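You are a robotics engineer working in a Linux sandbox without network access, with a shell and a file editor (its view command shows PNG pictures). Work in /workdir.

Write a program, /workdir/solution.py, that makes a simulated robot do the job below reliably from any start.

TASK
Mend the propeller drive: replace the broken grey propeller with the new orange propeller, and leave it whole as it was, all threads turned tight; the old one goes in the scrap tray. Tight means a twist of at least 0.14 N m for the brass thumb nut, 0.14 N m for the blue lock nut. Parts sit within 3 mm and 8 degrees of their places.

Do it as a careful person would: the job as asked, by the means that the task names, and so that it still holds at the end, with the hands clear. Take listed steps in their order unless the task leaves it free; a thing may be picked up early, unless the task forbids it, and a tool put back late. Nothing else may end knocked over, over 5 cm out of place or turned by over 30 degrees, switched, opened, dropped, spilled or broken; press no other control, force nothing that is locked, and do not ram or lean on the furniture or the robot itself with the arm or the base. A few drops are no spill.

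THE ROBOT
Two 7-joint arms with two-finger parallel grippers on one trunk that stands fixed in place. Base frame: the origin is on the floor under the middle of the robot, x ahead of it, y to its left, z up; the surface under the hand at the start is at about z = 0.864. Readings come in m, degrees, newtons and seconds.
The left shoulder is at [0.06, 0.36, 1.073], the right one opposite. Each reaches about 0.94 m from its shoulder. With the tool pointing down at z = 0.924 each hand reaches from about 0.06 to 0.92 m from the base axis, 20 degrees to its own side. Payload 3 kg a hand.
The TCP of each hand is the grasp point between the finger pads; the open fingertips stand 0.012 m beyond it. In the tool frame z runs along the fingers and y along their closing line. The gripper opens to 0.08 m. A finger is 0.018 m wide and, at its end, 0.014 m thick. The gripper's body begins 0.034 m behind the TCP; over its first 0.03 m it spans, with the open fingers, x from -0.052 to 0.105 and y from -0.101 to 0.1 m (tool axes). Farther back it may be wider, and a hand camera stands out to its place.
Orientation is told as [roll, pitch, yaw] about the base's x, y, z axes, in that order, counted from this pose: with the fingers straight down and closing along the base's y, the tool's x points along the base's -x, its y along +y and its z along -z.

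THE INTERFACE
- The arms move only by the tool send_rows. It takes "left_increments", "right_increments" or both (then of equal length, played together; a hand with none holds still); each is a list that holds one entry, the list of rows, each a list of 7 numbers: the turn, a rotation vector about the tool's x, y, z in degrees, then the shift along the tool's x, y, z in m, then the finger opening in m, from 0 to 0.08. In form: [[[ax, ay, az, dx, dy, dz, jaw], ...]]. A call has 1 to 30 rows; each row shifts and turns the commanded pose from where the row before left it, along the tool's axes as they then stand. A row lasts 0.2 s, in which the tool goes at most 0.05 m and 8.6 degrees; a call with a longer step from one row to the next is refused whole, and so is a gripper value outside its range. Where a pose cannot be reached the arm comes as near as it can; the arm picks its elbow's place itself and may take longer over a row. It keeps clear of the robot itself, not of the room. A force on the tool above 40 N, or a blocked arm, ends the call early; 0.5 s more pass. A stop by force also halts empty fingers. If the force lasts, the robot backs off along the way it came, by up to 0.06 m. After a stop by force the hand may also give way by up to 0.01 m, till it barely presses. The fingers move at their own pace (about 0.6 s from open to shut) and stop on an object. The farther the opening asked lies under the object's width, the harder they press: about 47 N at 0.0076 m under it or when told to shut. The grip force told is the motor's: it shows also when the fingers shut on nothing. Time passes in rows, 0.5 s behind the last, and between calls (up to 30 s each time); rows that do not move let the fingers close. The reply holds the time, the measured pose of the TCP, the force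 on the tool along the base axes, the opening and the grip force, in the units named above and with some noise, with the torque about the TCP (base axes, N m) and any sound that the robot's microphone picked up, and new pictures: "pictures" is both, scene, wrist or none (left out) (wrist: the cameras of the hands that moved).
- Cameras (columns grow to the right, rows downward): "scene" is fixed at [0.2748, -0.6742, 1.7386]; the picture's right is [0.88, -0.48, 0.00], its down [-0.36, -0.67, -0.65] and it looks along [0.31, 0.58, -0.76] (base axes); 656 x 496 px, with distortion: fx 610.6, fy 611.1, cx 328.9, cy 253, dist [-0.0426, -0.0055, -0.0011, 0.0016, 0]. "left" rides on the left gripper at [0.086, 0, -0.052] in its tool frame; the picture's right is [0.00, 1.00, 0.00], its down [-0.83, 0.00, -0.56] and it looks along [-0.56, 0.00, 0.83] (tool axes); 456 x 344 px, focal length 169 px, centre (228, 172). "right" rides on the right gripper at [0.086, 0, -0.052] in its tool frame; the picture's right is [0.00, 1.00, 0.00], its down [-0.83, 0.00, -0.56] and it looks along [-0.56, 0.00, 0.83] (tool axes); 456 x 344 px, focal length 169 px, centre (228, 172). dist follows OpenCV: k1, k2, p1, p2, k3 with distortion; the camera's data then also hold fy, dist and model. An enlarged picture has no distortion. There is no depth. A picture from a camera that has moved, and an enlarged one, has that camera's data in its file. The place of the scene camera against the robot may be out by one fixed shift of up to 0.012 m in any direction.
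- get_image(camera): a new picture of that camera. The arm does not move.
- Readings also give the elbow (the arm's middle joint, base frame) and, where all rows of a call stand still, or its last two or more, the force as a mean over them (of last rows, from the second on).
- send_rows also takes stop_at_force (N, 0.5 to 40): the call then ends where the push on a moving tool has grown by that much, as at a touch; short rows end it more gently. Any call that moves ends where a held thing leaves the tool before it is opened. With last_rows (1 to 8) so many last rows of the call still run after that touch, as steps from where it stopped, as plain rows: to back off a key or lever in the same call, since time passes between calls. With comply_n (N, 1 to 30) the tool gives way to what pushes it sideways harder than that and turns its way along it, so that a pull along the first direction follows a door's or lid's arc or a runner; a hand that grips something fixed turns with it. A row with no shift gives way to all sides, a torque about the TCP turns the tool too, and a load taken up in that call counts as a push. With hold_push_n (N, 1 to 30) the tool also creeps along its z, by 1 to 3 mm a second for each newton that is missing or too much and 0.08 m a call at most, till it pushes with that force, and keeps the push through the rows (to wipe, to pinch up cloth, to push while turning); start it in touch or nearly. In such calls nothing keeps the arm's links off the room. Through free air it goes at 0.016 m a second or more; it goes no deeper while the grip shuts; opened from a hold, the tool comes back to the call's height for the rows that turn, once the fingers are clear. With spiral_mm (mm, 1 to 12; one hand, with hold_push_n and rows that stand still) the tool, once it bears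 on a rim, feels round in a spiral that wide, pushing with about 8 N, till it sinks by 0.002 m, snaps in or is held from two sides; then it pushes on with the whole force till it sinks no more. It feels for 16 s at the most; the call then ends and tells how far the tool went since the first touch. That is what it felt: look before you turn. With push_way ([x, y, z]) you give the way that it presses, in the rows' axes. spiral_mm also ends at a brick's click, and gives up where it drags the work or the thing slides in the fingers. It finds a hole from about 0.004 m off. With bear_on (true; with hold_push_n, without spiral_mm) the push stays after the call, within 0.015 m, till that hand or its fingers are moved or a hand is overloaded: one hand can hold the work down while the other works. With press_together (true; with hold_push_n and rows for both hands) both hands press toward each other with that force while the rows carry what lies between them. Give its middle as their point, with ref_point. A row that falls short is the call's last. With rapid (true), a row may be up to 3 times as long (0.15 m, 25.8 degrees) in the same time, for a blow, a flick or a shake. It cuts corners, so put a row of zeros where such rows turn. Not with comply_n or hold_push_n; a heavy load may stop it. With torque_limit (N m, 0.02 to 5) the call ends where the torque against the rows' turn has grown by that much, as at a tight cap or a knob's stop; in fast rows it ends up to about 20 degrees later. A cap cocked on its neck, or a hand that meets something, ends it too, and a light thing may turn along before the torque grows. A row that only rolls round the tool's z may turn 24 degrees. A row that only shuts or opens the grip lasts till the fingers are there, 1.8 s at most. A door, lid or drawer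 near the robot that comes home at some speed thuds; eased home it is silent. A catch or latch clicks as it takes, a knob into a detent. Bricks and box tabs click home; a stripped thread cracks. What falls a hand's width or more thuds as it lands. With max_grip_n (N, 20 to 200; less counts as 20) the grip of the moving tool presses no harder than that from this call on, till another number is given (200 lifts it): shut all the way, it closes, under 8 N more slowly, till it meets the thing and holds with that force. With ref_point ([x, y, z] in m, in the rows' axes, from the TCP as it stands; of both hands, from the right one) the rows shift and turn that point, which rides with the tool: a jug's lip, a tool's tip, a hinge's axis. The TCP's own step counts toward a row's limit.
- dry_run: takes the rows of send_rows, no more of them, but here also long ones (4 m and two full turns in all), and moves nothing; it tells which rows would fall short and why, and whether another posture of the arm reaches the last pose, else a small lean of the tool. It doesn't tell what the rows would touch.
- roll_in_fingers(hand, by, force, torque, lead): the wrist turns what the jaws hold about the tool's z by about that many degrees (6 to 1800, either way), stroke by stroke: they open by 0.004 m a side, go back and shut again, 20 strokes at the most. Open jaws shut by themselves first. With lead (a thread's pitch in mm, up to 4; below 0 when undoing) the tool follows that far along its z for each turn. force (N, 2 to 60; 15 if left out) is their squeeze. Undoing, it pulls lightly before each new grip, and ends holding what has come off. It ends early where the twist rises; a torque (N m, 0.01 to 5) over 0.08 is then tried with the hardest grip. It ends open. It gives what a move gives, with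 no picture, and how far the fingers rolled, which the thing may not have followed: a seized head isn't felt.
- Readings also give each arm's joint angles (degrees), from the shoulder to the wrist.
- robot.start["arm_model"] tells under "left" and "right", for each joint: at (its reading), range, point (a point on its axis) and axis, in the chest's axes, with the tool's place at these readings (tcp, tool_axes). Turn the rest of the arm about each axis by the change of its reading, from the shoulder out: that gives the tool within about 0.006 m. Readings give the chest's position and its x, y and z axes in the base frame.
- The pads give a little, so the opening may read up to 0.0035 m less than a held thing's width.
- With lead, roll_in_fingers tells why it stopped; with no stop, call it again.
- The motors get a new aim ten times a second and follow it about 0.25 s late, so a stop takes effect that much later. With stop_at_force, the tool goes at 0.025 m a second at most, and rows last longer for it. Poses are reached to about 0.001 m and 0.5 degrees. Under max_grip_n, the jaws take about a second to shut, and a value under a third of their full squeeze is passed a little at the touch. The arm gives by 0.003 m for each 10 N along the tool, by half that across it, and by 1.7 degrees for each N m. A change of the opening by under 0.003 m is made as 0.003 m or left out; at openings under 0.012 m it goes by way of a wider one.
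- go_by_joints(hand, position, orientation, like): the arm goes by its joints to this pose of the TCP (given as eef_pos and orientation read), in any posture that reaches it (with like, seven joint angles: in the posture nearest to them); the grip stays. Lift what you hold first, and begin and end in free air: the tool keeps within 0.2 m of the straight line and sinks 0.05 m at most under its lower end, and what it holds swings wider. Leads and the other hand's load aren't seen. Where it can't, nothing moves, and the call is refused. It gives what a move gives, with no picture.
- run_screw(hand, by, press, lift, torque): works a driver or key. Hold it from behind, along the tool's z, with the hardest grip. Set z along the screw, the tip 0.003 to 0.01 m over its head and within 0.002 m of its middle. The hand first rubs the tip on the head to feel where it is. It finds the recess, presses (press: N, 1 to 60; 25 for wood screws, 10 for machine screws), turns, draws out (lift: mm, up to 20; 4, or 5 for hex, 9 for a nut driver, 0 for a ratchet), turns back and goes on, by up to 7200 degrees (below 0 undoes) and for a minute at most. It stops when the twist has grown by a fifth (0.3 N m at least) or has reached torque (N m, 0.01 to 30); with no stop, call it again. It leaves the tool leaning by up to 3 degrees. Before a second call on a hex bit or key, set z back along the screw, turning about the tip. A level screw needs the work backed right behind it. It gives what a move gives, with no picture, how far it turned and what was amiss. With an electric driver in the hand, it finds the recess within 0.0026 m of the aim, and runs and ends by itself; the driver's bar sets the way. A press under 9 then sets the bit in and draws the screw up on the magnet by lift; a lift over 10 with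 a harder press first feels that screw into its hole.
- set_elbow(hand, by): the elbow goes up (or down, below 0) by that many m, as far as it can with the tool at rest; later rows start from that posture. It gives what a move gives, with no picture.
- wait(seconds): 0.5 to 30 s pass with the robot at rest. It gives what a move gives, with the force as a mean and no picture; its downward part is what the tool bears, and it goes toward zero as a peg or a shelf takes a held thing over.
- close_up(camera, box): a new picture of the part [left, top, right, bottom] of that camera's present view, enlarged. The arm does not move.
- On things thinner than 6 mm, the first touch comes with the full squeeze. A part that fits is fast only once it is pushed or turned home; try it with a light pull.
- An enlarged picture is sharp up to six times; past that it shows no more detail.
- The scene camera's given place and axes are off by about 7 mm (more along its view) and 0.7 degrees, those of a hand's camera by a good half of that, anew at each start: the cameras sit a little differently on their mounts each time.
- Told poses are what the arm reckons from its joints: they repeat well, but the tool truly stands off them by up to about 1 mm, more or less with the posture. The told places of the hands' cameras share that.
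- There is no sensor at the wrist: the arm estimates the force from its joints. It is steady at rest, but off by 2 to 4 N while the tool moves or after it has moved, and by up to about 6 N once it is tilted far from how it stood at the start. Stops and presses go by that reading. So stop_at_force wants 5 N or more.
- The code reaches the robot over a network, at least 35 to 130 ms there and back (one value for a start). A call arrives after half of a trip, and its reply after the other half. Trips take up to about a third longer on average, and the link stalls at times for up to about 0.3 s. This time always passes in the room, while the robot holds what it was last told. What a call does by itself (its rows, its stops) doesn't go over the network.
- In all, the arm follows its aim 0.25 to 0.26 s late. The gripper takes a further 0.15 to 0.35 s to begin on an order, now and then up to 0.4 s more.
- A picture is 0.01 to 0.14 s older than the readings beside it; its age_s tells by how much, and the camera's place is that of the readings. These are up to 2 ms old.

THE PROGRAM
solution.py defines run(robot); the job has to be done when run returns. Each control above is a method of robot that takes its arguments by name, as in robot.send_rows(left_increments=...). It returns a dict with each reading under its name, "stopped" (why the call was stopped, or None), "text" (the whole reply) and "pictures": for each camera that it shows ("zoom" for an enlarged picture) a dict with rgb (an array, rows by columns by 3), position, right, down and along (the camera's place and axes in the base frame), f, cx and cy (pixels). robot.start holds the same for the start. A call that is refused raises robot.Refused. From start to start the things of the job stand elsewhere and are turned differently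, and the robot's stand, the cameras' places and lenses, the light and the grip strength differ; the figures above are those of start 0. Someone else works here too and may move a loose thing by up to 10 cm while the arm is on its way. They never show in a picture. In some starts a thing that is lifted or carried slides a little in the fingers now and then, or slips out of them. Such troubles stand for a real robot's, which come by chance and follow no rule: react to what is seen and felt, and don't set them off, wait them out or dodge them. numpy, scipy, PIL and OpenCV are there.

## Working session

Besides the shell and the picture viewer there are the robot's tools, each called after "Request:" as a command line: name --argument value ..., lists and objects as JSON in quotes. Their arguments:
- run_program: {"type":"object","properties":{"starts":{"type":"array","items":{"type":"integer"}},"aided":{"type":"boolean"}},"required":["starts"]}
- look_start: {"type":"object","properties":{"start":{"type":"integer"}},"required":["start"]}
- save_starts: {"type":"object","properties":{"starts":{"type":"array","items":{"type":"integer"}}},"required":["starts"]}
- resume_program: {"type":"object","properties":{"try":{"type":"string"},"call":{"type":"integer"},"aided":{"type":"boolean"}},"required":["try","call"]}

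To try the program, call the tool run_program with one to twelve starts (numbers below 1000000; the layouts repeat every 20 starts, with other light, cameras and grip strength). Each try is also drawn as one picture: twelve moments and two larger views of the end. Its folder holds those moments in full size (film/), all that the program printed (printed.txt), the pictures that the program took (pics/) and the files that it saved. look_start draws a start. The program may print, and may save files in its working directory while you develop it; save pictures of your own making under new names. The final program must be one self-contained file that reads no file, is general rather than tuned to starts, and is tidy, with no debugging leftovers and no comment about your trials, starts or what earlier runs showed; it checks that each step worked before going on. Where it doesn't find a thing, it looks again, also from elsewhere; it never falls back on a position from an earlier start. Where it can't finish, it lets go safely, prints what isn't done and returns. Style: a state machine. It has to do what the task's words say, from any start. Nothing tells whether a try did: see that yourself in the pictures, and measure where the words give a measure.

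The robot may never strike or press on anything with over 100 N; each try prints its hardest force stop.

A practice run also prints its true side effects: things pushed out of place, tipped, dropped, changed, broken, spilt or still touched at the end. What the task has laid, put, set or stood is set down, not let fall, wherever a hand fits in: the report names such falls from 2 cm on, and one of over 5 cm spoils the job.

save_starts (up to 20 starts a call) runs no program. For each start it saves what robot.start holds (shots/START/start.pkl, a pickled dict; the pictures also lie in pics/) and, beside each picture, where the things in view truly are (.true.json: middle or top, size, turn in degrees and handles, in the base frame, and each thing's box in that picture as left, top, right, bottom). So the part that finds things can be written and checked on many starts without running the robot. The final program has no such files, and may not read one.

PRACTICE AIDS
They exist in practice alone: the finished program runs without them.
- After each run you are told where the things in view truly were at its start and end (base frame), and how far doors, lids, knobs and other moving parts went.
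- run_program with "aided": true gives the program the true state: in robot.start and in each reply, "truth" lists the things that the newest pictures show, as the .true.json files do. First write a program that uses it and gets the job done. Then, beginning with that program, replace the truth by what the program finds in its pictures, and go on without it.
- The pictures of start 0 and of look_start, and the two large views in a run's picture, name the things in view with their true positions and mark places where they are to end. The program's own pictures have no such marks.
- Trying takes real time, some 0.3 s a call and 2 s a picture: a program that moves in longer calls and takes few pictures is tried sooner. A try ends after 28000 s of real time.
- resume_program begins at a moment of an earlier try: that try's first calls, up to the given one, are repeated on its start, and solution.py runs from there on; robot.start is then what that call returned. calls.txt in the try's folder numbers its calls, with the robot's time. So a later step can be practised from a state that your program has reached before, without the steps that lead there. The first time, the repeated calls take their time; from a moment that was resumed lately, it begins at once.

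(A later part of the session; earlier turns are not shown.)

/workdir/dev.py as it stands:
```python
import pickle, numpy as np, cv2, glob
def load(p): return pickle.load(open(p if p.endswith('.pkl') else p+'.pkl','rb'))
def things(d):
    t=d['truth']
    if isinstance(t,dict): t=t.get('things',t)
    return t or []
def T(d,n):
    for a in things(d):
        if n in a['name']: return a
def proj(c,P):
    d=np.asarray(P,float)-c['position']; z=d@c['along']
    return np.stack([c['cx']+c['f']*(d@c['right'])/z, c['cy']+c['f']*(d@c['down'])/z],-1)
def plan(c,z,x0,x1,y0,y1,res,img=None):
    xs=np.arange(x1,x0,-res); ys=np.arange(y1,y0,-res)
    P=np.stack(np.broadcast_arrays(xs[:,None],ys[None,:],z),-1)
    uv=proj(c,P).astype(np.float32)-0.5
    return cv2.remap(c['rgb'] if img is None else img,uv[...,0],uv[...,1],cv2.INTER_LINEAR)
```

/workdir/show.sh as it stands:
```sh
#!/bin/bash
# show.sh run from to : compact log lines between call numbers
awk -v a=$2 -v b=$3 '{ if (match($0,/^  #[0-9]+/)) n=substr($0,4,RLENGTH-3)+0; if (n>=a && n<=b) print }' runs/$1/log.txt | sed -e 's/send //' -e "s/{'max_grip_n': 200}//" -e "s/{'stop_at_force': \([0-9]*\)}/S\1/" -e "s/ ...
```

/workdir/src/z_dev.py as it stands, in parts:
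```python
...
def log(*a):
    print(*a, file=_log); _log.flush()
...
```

```bash
cd /workdir && python3 - <<'E'
from dev import *
import glob,os
for r in sorted(glob.glob('runs/01[4-8]_*')):
    for f in sorted(glob.glob(r+'/p*.pkl'))[:140]:
        try: d=load(f)
        except Exception as e: continue
        for a in things(d):
            if a.get('tilt',0) and a['tilt']>30 and 'leaflet' not in a['name']:
                c=d['pic']; dist=np.linalg.norm(np.array(a['centre'])-c['position'])
                if dist<0.22 and c['f']>300: print(f[5:],a['name'],a['centre'],a['tilt'],round(dist,2),int(c['f']))
E
```

```text
018_start11/p068_pick_up_brass.pkl brass thumb nut [0.742, 0.257, 0.869] 180 0.18 586
018_start11/p070_park_brass.pkl brass thumb nut [0.765, 0.209, 0.869] 180 0.18 580
018_start11/p071_pick_up_brass.pkl brass thumb nut [0.765, 0.209, 0.869] 180 0.17 583
018_start11/p073_park_brass.pkl brass thumb nut [0.766, 0.209, 0.869] 180 0.18 579
018_start11/p074_pick_up_brass.pkl brass thumb nut [0.766, 0.209, 0.869] 180 0.17 580
018_start11/p079_pick_up_brass.pkl brass thumb nut [0.767, 0.206, 0.869] 180 0.17 583
018_start11/p081_park_brass.pkl brass thumb nut [0.765, 0.208, 0.869] 180 0.18 579
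018_start11/p082_pick_up_brass.pkl brass thumb nut [0.765, 0.208, 0.869] 180 0.17 579
018_start11/p090_park_brass.pkl brass thumb nut [0.764, 0.207, 0.869] 180 0.17 580
018_start11/p091_pick_up_brass.pkl brass thumb nut [0.764, 0.207, 0.869] 180 0.17 579
018_start11/p093_park_brass.pkl brass thumb nut [0.764, 0.207, 0.869] 180 0.17 580
018_start11/p094_pick_up_brass.pkl brass thumb nut [0.764, 0.207, 0.869] 180 0.17 580
018_start11/p096_park_brass.pkl brass thumb nut [0.765, 0.208, 0.869] 180 0.18 580
018_start11/p097_pick_up_brass.pkl brass thumb nut [0.765, 0.208, 0.869] 180 0.17 580
018_start11/p099_park_brass.pkl brass thumb nut [0.765, 0.207, 0.869] 180 0.17 574
018_start11/p100_pick_up_brass.pkl brass thumb nut [0.765, 0.207, 0.869] 180 0.17 579
018_start11/p105_park_brass.pkl brass thumb nut [0.764, 0.208, 0.869] 180 0.18 580
018_start11/p106_pick_up_brass.pkl brass thumb nut [0.764, 0.208, 0.869] 180 0.17 579
018_start11/p108_park_brass.pkl brass thumb nut [0.764, 0.208, 0.869] 180 0.18 580
018_start11/p109_pick_up_brass.pkl brass thumb nut [0.764, 0.208, 0.869] 180 0.17 579
018_start11/p111_park_brass.pkl brass thumb nut [0.765, 0.208, 0.869] 180 0.17 579
018_start11/p112_pick_up_brass.pkl brass thumb nut [0.765, 0.208, 0.869] 180 0.17 575
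018_start11/p114_park_brass.pkl brass thumb nut [0.765, 0.208, 0.869] 180 0.18 579
018_start11/p115_pick_up_brass.pkl brass thumb nut [0.765, 0.208, 0.869] 180 0.17 575
018_start11/p126_park_brass.pkl brass thumb nut [0.764, 0.208, 0.869] 180 0.17 579
018_start11/p127_pick_up_brass.pkl brass thumb nut [0.764, 0.208, 0.869] 180 0.17 579
018_start11/p129_park_brass.pkl brass thumb nut [0.765, 0.208, 0.869] 180 0.17 579
018_start11/p130_pick_up_brass.pkl brass thumb nut [0.765, 0.208, 0.869] 180 0.17 579
018_start16/p038_pick_up_old.pkl broken grey propeller [0.576, 0.11, 0.87] 180 0.2 533
018_start16/p039_pick_up_old.pkl broken grey propeller [0.576, 0.11, 0.87] 180 0.19 533
018_start16/p042_pick_up_old.pkl broken grey propeller [0.576, 0.11, 0.87] 180 0.2 533
018_start16/p043_pick_up_old.pkl broken grey propeller [0.576, 0.11, 0.87] 180 0.19 533
018_start4/p117_pick_up_brass.pkl brass thumb nut [0.778, 0.14, 0.869] 180 0.17 580
018_start4/p119_park_brass.pkl brass thumb nut [0.761, 0.188, 0.869] 180 0.17 580
018_start4/p120_pick_up_brass.pkl brass thumb nut [0.761, 0.188, 0.869] 180 0.17 580
018_start4/p122_park_brass.pkl brass thumb nut [0.761, 0.188, 0.869] 180 0.18 579
018_start4/p123_pick_up_brass.pkl brass thumb nut [0.761, 0.188, 0.869] 180 0.17 580
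018_start4/p125_park_brass.pkl brass thumb nut [0.762, 0.188, 0.869] 180 0.18 580
018_start4/p126_pick_up_brass.pkl brass thumb nut [0.762, 0.188, 0.869] 180 0.17 579
018_start4/p128_park_brass.pkl brass thumb nut [0.762, 0.188, 0.869] 180 0.18 579
018_start4/p129_pick_up_brass.pkl brass thumb nut [0.762, 0.188, 0.869] 180 0.17 580
018_start4/p131_park_brass.pkl brass thumb nut [0.762, 0.188, 0.869] 180 0.18 579
018_start4/p132_pick_up_brass.pkl brass thumb nut [0.762, 0.188, 0.869] 180 0.17 579
018_start4/p135_pick_up_brass.pkl brass thumb nut [0.763, 0.184, 0.869] 180 0.18 580
018_start4/p140_park_brass.pkl brass thumb nut [0.762, 0.188, 0.869] 180 0.18 583
018_start8/p011_pick_up_blue.pkl blue lock nut [0.757, 0.21, 0.876] 90 0.17 583
018_start8/p013_pick_up_blue.pkl blue lock nut [0.757, 0.21, 0.876] 90 0.17 580
018_start8/p015_pick_up_blue.pkl blue lock nut [0.757, 0.21, 0.876] 90 0.17 583
018_start8/p017_pick_up_blue.pkl blue lock nut [0.757, 0.21, 0.876] 90 0.17 580
018_start8/p019_pick_up_blue.pkl blue lock nut [0.757, 0.21, 0.876] 90 0.17 579
018_start8/p021_pick_up_blue.pkl blue lock nut [0.757, 0.21, 0.876] 90 0.17 580
018_start8/p032_pick_up_blue.pkl blue lock nut [0.757, 0.21, 0.876] 90 0.17 583
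018_start8/p034_pick_up_blue.pkl blue lock nut [0.757, 0.21, 0.876] 90 0.17 579
018_start8/p036_pick_up_blue.pkl blue lock nut [0.757, 0.21, 0.876] 90 0.17 580
018_start8/p038_pick_up_blue.pkl blue lock nut [0.757, 0.21, 0.876] 90 0.17 583
018_start8/p040_pick_up_blue.pkl blue lock nut [0.757, 0.21, 0.876] 90 0.17 580
018_start8/p042_pick_up_blue.pkl blue lock nut [0.757, 0.21, 0.876] 90 0.17 583
018_start8/p053_pick_up_blue.pkl blue lock nut [0.757, 0.21, 0.876] 90 0.17 580
018_start8/p055_pick_up_blue.pkl blue lock nut [0.757, 0.21, 0.876] 90 0.17 580
018_start8/p057_pick_up_blue.pkl blue lock nut [0.757, 0.21, 0.876] 90 0.17 583
018_start8/p059_pick_up_blue.pkl blue lock nut [0.757, 0.21, 0.876] 90 0.17 586
018_start8/p061_pick_up_blue.pkl blue lock nut [0.757, 0.21, 0.876] 90 0.17 580
018_start8/p063_pick_up_blue.pkl blue lock nut [0.757, 0.21, 0.876] 90 0.17 575
```

```bash
cd /workdir && cat > crop.py <<'E'
import sys, cv2, numpy as np
from dev import *
# crop.py out size name:file ...
out=sys.argv[1]; half=float(sys.argv[2]); ims=[]
for s in sys.argv[3:]:
    n,f=s.split(':'); d=load('runs/'+f); c=d['pic']; a=T(d,n)
    uv=proj(c,a['centre']); z=(np.array(a['centre'])-c['position'])@c['along']; r=half*c['f']/z
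    M=np.array([[2*r/320,0,uv[0]-r],[0,2*r/320,uv[1]-r]])
    im=cv2.warpAffine(c['rgb'][...,::-1].copy(),M,(320,320),flags=cv2.INTER_CUBIC|cv2.WARP_INVERSE_MAP)
    g=np.percentile(im,99); im=np.clip(im*(235/g),0,255).astype(np.uint8)
    cv2.putText(im,f[4:30]+' t%s'%a.get('tilt'),(3,14),0,0.45,(0,255,0),1); ims.append(im)
while len(ims)%4: ims.append(np.zeros_like(ims[0]))
cv2.imwrite(out,np.vstack([np.hstack(ims[i:i+4]) for i in range(0,len(ims),4)]))
E
ls runs/018_start11 | grep -E "brass|washer|blue" | head -30 | tr '\n' ' '; ls runs/018_start6 | tr '\n' ' '
```

```text
p013_park_blue.pkl p014_park_blue.pkl p015_park_brass.pkl p016_park_brass.pkl p017_park_brass.pkl p018_park_brass.pkl p019_park_brass.pkl p020_park_washer.pkl p021_park_washer.pkl p022_park_washer.pkl p023_park_washer.pkl p024_park_washer.pkl p025_park_washer.pkl p030_pick_up_washer.pkl p031_recover_washer.pkl p032_pick_up_washer.pkl p033_pick_up_brass.pkl p034_park_brass.pkl p035_park_brass.pkl p036_pick_up_brass.pkl p037_park_brass.pkl p038_park_brass.pkl p039_pick_up_brass.pkl p040_park_brass.pkl p041_park_brass.pkl p042_pick_up_brass.pkl p043_park_brass.pkl p044_park_brass.pkl p045_pick_up_brass.pkl p046_park_brass.pkl calls.txt film film.png log.txt p001_survey.pkl p002_survey.pkl p003_measure.pkl p004_measure.pkl p005_measure.pkl p006_measure.pkl p007_measure.pkl p008_park_spinner.pkl p009_park_spinner.pkl p010_park_blue.pkl p011_park_blue.pkl p012_park_brass.pkl p013_park_brass.pkl p014_park_washer.pkl p015_park_washer.pkl p016_scrap_old.pkl p017_scrap_old.pkl p018_scrap_old.pkl p019_scrap_old.pkl p020_pick_up_new.pkl p021_pick_up_new.pkl p022_pick_up_washer.pkl p023_pick_up_brass.pkl p024_pick_up_blue.pkl p025_pick_up_spinner.pkl pics printed.txt solution.py states.pkl 
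```

```bash
cd /workdir && python3 crop.py v.png 0.024 brass:018_start11/p033_pick_up_brass brass:018_start11/p068_pick_up_brass brass:018_start4/p117_pick_up_brass brass:018_start6/p023_pick_up_brass blue:018_start6/p024_pick_up_blue blue:018_start8/p011_pick_up_blue washer:018_start6/p022_pick_up_washer washer:018_start11/p030_pick_up_washer
```

```text
(no output)
```

View /workdir/v.png

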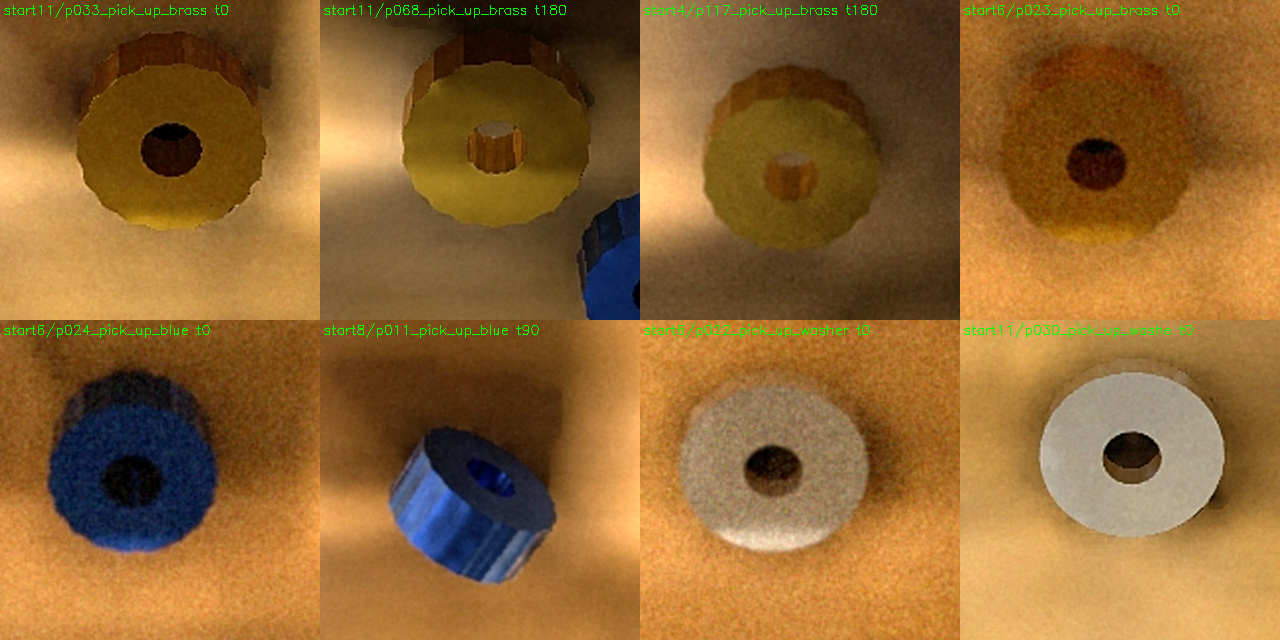

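```bash
cd /workdir && n=$(grep -n "STATE mount brass" runs/018_start10/log.txt | head -1); echo $n; c=$(echo $n | awk '{print $NF}'); ./show.sh 018_start10 $c $((c+75)) 230 | awk 'NR<16 || NR>40'; grep -h "TRUE brass\|TRUE blue" runs/018_start10/log.txt | tail -12
```

```text
433:STATE mount brass thumb nut call 314
#314 t497 l n4 p[0.7683,0.36,0.9034] o[0.2,0.1,0.0] F[-2.3,-0.9,0.1] w0.0258 g44 J1  
TRUE brass [0.768,0.359,0.895] -86.0 0
STATE mount brass thumb nut call 314
#315 t499 l n8 p[0.7681,0.3599,1.0823] o[0.2,0.1,-0.1] F[-0.7,-0.3,-0.1] w0.0258 g44 J1  
TRUE brass [0.768,0.359,1.074] -86.0 0
#316 t500 l n4 p[0.7684,0.3602,1.0827] o[0.2,0.0,-89.4] F[-2.3,-0.1,1.2] w0.0258 g44 J-85  
TRUE brass [0.769,0.36,1.075] -175.0 0
#317 t503 l n9 p[0.6758,0.0217,1.0819] o[0.1,0.2,-90.3] F[-0.8,-0.4,0.4] w0.0258 g44 J-56  
TRUE brass [0.676,0.022,1.074] -176.0 0
#318 t505 l n7 p[0.6749,0.0211,1.0824] o[0.2,0.2,69.4] F[0.0,-0.9,-0.4] w0.0258 g43 J98  
TRUE brass [0.674,0.02,1.074] -17.0 0
#319 t506 l n2 p[0.675,0.0204,1.0478] o[0.2,0.1,70.0] F[-1.9,-1.0,1.7] w0.0258 g44 J98  
TRUE brass [0.674,0.019,1.04] -16.0 0
#320 t509 l n16 p[0.6755,0.0216,1.0148] o[0.2,0.1,70.0] F[-1.2,-0.8,1.4] w0.0258 g44 J98 S6 ['row 13: TOUCH']
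TRUE brass [0.675,0.02,1.006] -16.0 0
#341 t544 l n12 p[0.6748,0.0209,1.0108] o[0.2,-0.2,70.4] F[-1.8,-1.9,1.5] w0.0350 g0 J98  
#342 t545 l n1 p[0.6755,0.0205,1.0108] o[0.2,-0.1,70.3] F[-0.5,-1.1,1.7] w0.0255 g44 J98  
#343 t548 l n12 p[0.6753,0.0206,1.0093] o[0.0,0.2,141.7] F[1.7,-3.0,0.4] w0.0255 g44 J-176  
TRUE brass [0.675,0.02,1.002] -87.0 0
#344 t549 l n1 p[0.675,0.0209,1.01] o[0.0,-0.3,142.1] F[-0.5,-1.4,1.1] w0.0343 g0 J-175  
#345 t552 l n12 p[0.6751,0.0209,1.0104] o[0.3,0.2,70.3] F[-0.9,-1.2,0.5] w0.0343 g0 J98  
#346 t553 l n1 p[0.6752,0.0208,1.0102] o[0.2,0.2,70.2] F[0.9,-1.5,0.1] w0.0258 g44 J98  
#347 t556 l n12 p[0.6753,0.0206,1.0086] o[0.2,0.1,142.0] F[-0.9,0.0,1.2] w0.0258 g44 J-175  
TRUE brass [0.675,0.02,1.001] -16.0 0
#348 t558 l n1 p[0.6753,0.0206,1.0086] o[0.2,0.1,142.0] F[-0.3,-0.5,1.2] w0.0347 g0 J-175  
#349 t561 l n12 p[0.6754,0.0206,1.0091] o[0.3,0.2,70.4] F[-0.1,-1.4,0.1] w0.0347 g0 J98  
#350 t562 l n1 p[0.6754,0.0206,1.0091] o[0.3,0.2,70.1] F[-0.6,-0.8,0.2] w0.0258 g44 J98  
#351 t565 l n12 p[0.6752,0.0207,1.0074] o[0.1,0.0,141.9] F[-1.2,0.1,1.0] w0.0258 g44 J-176  
TRUE brass [0.675,0.02,1.0] 56.0 0
#352 t566 l n1 p[0.6753,0.0206,1.0074] o[0.1,0.0,142.0] F[-0.7,0.0,1.1] w0.0350 g0 J-176  
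#353 t569 l n12 p[0.6751,0.0208,1.0078] o[-0.1,0.2,70.8] F[-0.5,-1.2,2.1] w0.0350 g0 J98  
#354 t570 l n1 p[0.6757,0.0215,1.0078] o[-0.1,0.2,70.1] F[-0.8,-0.9,2.2] w0.0255 g43 J97  
#355 t573 l n12 p[0.6749,0.0211,1.0061] o[0.1,0.1,142.1] F[-0.1,-0.9,1.7] w0.0255 g44 J-175  
TRUE brass [0.675,0.02,0.999] 129.0 0
#356 t574 l n1 p[0.6749,0.0211,1.0061] o[0.1,0.1,142.2] F[0.1,-1.4,1.7] w0.0343 g0 J-175  
#357 t578 l n12 p[0.6751,0.0211,1.0062] o[0.1,0.1,70.6] F[-1.0,-0.6,1.0] w0.0343 g0 J98  
#358 t579 l n1 p[0.6751,0.0207,1.0065] o[0.1,0.1,70.3] F[-0.2,-1.3,0.8] w0.0258 g44 J98  
#359 t582 l n12 p[0.675,0.0206,1.0067] o[0.2,0.1,142.6] F[-1.1,-0.3,1.7] w0.0255 g44 J-175  
TRUE new [0.675,0.02,0.982] -91.0 0
TRUE washer [0.674,0.02,0.991] -90.0 0
TRUE brass [0.675,0.02,0.999] -17.0 0
#360 t583 l n1 p[0.6753,0.0207,1.0065] o[0.2,0.1,142.1] F[-0.1,-0.1,1.9] w0.0343 g0 J-175  
#361 t586 l n12 p[0.6753,0.0207,1.0065] o[0.1,0.0,70.3] F[-1.3,-1.4,0.4] w0.0343 g0 J98  
#362 t587 l n1 p[0.6753,0.0206,1.0061] o[0.1,0.0,70.3] F[-1.5,-1.3,0.3] w0.0258 g44 J98  
#363 t590 l n12 p[0.675,0.0209,1.0062] o[0.0,0.1,142.9] F[-1.7,0.4,2.2] w0.0255 g44 J-174  
#364 t591 l n1 p[0.675,0.0209,1.0062] o[0.0,0.1,142.3] F[-1.3,-0.4,2.4] w0.0347 g0 J-174  
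#365 t594 l n9 p[0.6755,0.0212,1.0062] o[-0.3,0.0,-13.7] F[-1.8,0.1,1.8] w0.0347 g0 J18  
#366 t594 l n1 p[0.6753,0.021,1.0062] o[-0.3,0.0,-13.9] F[-1.0,0.0,1.7] w0.0347 g0 J18  
#367 t608 roll l n0 p[0.6752,0.0211,1.0063] o[-0.1,0.0,-32.1] F[-1.4,-0.7,0.7] w0.0408 g0 J0 {'hand': 'left','by': 60,'force': 15,'torque': 0.17,'lead': 1.25} ['fingers rolled: 17.0','strokes: 2','stopped: the twist at the wrist r
#368 t609 l n1 p[0.6752,0.0212,1.0063] o[-0.1,0.0,-32.1] F[-1.3,-0.6,0.6] w0.0408 g0 J0  
#369 t610 l n3 p[0.6751,0.0212,1.0265] o[-0.1,0.0,-32.2] F[0.2,0.8,1.8] w0.0408 g0 J0  
#370 t611 l n3 p[0.6753,0.0212,1.0267] o[0.0,0.1,-90.5] F[0.2,-0.9,1.1] w0.0156 g0 J-55  
#371 t612 l n1 p[0.6751,0.021,1.0267] o[0.0,0.1,-90.0] F[-0.3,-1.0,1.2] w0.0156 g0 J-55  
#372 t613 l n1 p[0.6751,0.021,1.0267] o[0.0,0.1,-90.0] F[-0.3,-1.0,1.1] w0.0156 g0 J-55  
#373 t615 l n9 p[0.6753,0.0215,1.0168] o[0.0,0.1,-90.0] F[0.0,-0.9,2.0] w0.0156 g0 J-55 S5 ['row 8: TOUCH']
#374 t616 l n4 p[0.6753,0.0215,1.0168] o[0.0,0.1,-90.0] F[-0.6,-1.0,1.3] w0.0156 g0 J-55 S5 ['row 3: TOUCH']
TOP brass thumb nut 1.0048 seated 1.0048 shaft [0.6755 0.0211 0.976 ]
STATE next_step brass thumb nut call 374
STATE pick_up blue lock nut call 374
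#375 t617 l n3 p[0.6746,0.0209,1.0815] o[0.0,0.1,-90.1] F[-0.3,-1.0,1.5] w0.0156 g0 J-55  
#376 t619 l n4 p[0.676,0.0216,1.0818] o[0.1,0.0,0.9] F[-0.6,-1.2,0.2] w0.0398 g0 J32  
#377 t622 l n8 p[0.772,0.284,1.0815] o[0.0,0.0,0.3] F[-0.7,-0.1,0.9] w0.0398 g0 J7  
#378 t624 l n5 p[0.7727,0.2848,0.9691] o[0.0,0.0,0.3] F[-0.4,-1.4,2.0] w0.0398 g0 J7  
#379 close_up left p024_pick_up_blue
LOCATE ring[0.8 1.9] [0.7728 0.284  0.864 ] ang 0.0 col 0.99 edge 0.77
#380 t625 l n4 p[0.772,0.2846,0.969] o[0.2,0.3,90.6] F[-2.4,-0.4,-0.1] w0.0439 g0 J92  
#381 t626 l n1 p[0.7721,0.2845,0.9693] o[0.2,0.2,90.1] F[-2.6,-0.7,1.3] w0.0439 g0 J92  
#382 t630 l n19 p[0.7725,0.2837,0.878] o[0.2,0.2,90.1] F[-0.8,-0.7,2.3] w0.0439 g0 J91 S5 
#383 t632 l n1 p[0.7725,0.2838,0.8777] o[0.2,0.2,90.1] F[-0.9,-0.8,2.2] w0.0228 g18 J91 {'max_grip_n': 20} 
TRUE blue [0.772,0.283,0.87] -15.0 0
#384 t634 l n1 p[0.7725,0.2838,0.8777] o[0.2,0.2,90.1] F[-1.0,-0.7,2.1] w0.0398 g0 J91  
TRUE blue [0.772,0.283,0.869] -15.0 0
#385 t635 l n4 p[0.7727,0.284,0.8784] o[0.0,-0.1,-0.7] F[-1.3,-0.1,1.0] w0.0398 g0 J7  
#386 t636 l n1 p[0.7726,0.2843,0.8783] o[0.1,0.0,-0.2] F[-0.4,0.0,0.5] w0.0224 g44 J8  
TRUE blue [0.772,0.283,0.87] -15.0 0
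#387 t637 l n4 p[0.7725,0.2844,0.9026] o[0.1,0.0,-0.2] F[-1.2,-0.7,-0.1] w0.0224 g44 J8  
TRUE blue [0.772,0.283,0.894] -15.0 0
STATE mount blue lock nut call 387
#388 t640 l n8 p[0.7722,0.2848,1.0823] o[0.1,0.1,-0.3] F[-1.1,-2.4,0.3] w0.0224 g44 J7  
TRUE blue [0.772,0.284,1.074] -15.0 0
#389 t641 l n4 p[0.7734,0.2844,1.0823] o[-0.1,0.2,-90.0] F[-0.5,-1.2,-0.1] w0.0224 g44 J-79  
TRUE blue [0.773,0.284,1.074] -105.0 0
        TRUE blue [0.675, 0.021, 1.039] 55.0 0
        TRUE blue [0.675, 0.02, 1.018] 55.0 0
        TRUE blue [0.675, 0.02, 1.017] 127.0 0
        TRUE blue [0.675, 0.02, 1.016] -161.0 0
        TRUE blue [0.675, 0.02, 1.015] -89.0 0
        TRUE blue [0.675, 0.02, 1.014] -17.0 0
        TRUE blue [0.675, 0.02, 1.013] 55.0 0
        TRUE blue [0.675, 0.02, 1.013] 54.0 0
        TRUE blue [0.675, 0.02, 1.012] 126.0 0
        TRUE blue [0.675, 0.02, 1.011] 126.0 0
        TRUE blue [0.675, 0.02, 1.01] -163.0 0
        TRUE blue [0.675, 0.02, 1.01] 53.0 0
```

```bash
cd /workdir && python3 - <<'E'
from dev import *
import glob
ims=[]
for f in ['runs/018_start16/p038_pick_up_old','runs/018_start6/p001_survey','runs/018_start6/p007_measure','runs/018_start6/p016_scrap_old']:
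    im=load(f)['pic']['rgb'][...,::-1]; print(im.shape)
    im=cv2.resize(im,(640,483),interpolation=cv2.INTER_CUBIC); g=np.percentile(im,99); ims.append(np.clip(im*(250/g),0,255).astype(np.uint8))
cv2.imwrite('v.png',np.vstack([np.hstack(ims[:2]),np.hstack(ims[2:])]))
E
python3 -c "
import json
for a in json.load(open('/workdir/shots/0/pics/000_scene.true.json')): print(a)" 2>&1 | cut -c1-300 | head -20
```

```text
(344, 456, 3)
(344, 456, 3)
(344, 456, 3)
(344, 456, 3)
time_s
things
```

View /workdir/v.png

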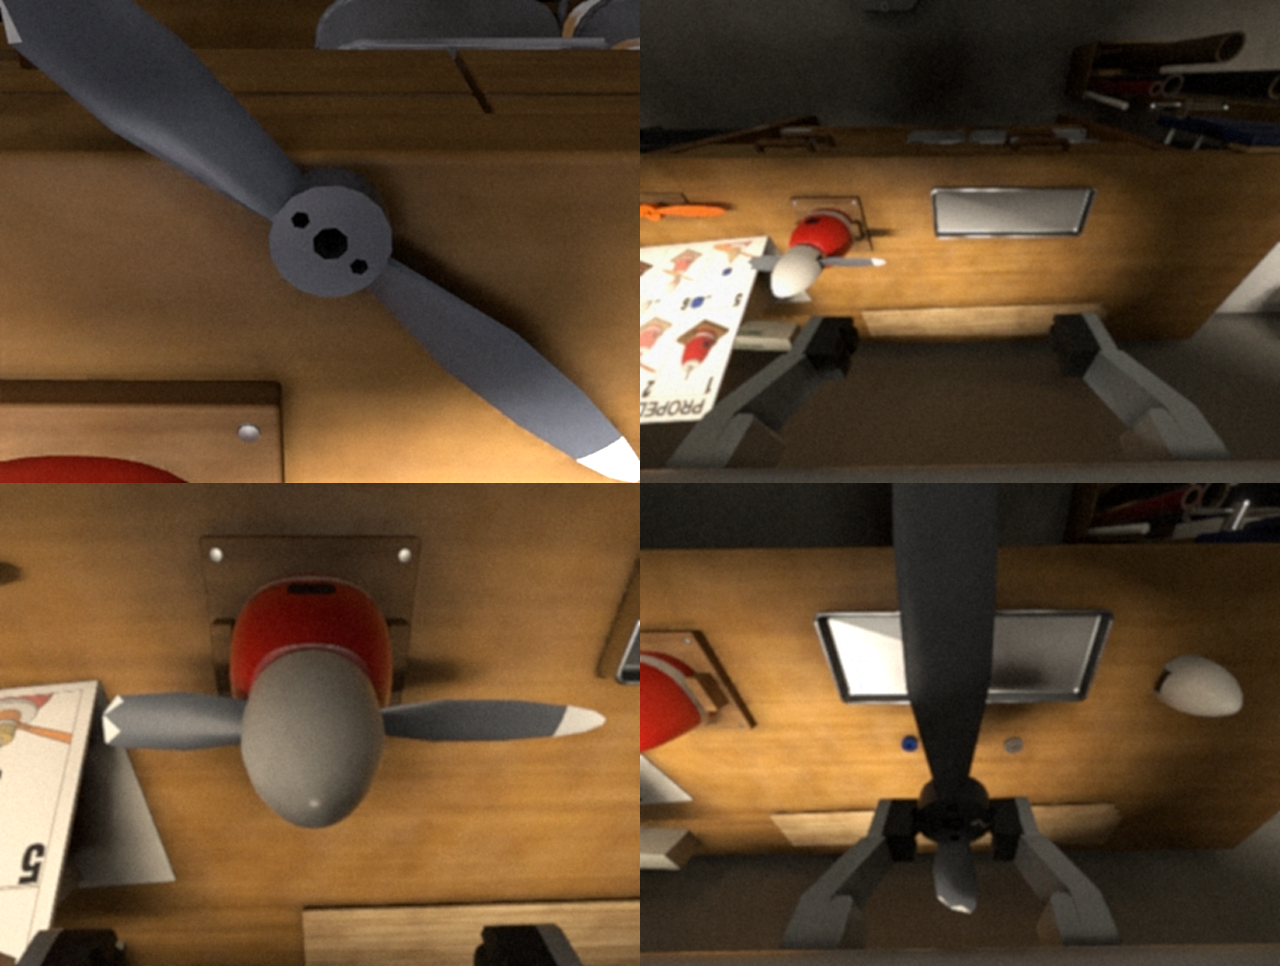

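```bash
cd /workdir && python3 - <<'E'
import re,glob,collections
# slide of the held part relative to the TCP, per hold
for r in sorted(glob.glob('runs/01[6-8]_*/log.txt')):
    held=None; out=[]; n=0; tcp=None; base=None; mx=0; lifts=collections.Counter(); lifted=False
    part=None
    for l in open(r):
        m=re.match(r'STATE (\w+) (.*) call',l)
        if m: part={'spinner':'cone','blue':'blue','brass':'brass','washer':'washer','old':'old','new':'new','None':None}[m.group(2).split()[0]]
        m=re.match(r'\s+#(\d+) t(\d+) send . n\d+ p\[([^\]]*)\].* w([\d.]+) g(\d+)',l)
        if m:
            n=int(m.group(1)); tcp=[float(x) for x in m.group(3).split(',')]; w=float(m.group(4)); g=int(m.group(5))
            if g<10 or w<0.018:
                if base is not None and lifted:
                    lifts[held]+=1
                    if 'left the tool' in l: out.append('%s#%d:OUT(%.0fs,%.0f)'%(held,n,int(m.group(2))-t0,mx*1000))
                    elif mx>0.0025: out.append('%s#%d:%.0f'%(held,n,mx*1000))
                base=None; mx=0; lifted=False; holding=False
            else:
                if base is None: base='?'; held=part; z0=tcp[2]; t0=int(m.group(2))
                if tcp[2]>z0+0.012: lifted=True
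        m=re.match(r'\s+TRUE (\w+) \[([^\]]*)\]',l)
        if m and base is not None and m.group(1)==held:
            z=float(m.group(2).split(',')[2]); d=tcp[2]-z
            nominal={'cone':0.003,'blue':0.008,'brass':0.008,'washer':0.011,'old':0.008,'new':0.0085}[held]
            if d-nominal<0.03: mx=max(mx,d-nominal)
    print(r[5:-8],sum(lifts.values()),lifts['cone'],' '.join(out))
E
```

```text
016_start2 10 2 brass#161:3 cone#458:3
016_start3 6 1 
017_start3 0 0 
018_start10 10 2 blue#105:3 brass#172:4
018_start11 169 1 blue#112:3 brass#181:3 washer#295:OUT(3s,0) brass#522:OUT(3s,1) brass#589:OUT(3s,0) brass#1024:4 brass#1210:4 brass#1332:5 brass#1468:3 brass#2828:3 brass#2931:4 brass#3094:OUT(3s,0)
018_start12 5 1 
018_start13 5 1 brass#218:4 washer#236:OUT(8s,0)
018_start16 5 1 old#269:OUT(64s,8)
018_start17 10 2 
018_start18 10 2 new#267:3
018_start4 46 1 brass#787:OUT(3s,0) brass#1022:OUT(3s,0)
018_start6 10 2 old#225:7 cone#465:10
018_start7 4 1 brass#181:3
018_start8 2 1 cone#34:7 blue#100:OUT(11s,0)
018_start9 11 2 new#257:3 brass#303:OUT(3s,0)
```

```bash
cd /workdir && python3 - <<'E'
from dev import *
def circ(r,z,c=(0.675,0.02)):
    a=np.linspace(0,2*np.pi,60); return np.stack([c[0]+r*np.cos(a),c[1]+r*np.sin(a),z+0*a],1)
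def rect(x,y,z,c=(0.675,0.02)):
    return np.array([[c[0]+sx*x,c[1]+sy*y,z] for sx,sy in [(1,1),(-1,1),(-1,-1),(1,-1),(1,1)]])
ims=[]
for f,box in [('runs/018_start6/p007_measure',(100,0,360,196)),('runs/018_start6/p016_scrap_old',(0,80,160,200)),('runs/018_start6/p001_survey',(70,125,210,230)),('runs/018_start6/p014_park_washer',(0,70,160,190))]:
    c=load(f)['pic']; s=640/(box[2]-box[0])
    im=cv2.resize(c['rgb'][box[1]:box[3],box[0]:box[2],::-1],None,fx=s,fy=s,interpolation=cv2.INTER_CUBIC); im=np.clip(255*(im/np.percentile(im,99.5))**0.7,0,255).astype(np.uint8)
    for L,col in [(rect(0.06,0.06,0.872),(0,255,0)),(circ(0.047,0.90),(255,255,0)),(circ(0.044,0.935),(255,0,0)),(circ(0.03,0.972),(0,255,255)),(rect(0.02,0.05,0.90),(255,0,255))]:
        uv=(proj(c,L)-box[:2])*s; cv2.polylines(im,[uv.astype(np.int32)],False,col,1)
    o=np.zeros((484,640,3),np.uint8); o[:im.shape[0],:im.shape[1]]=im[:484,:640]; ims.append(o)
cv2.imwrite('v.png',np.vstack([np.hstack(ims[:2]),np.hstack(ims[2:])]))
E
```

```text
(no output)
```

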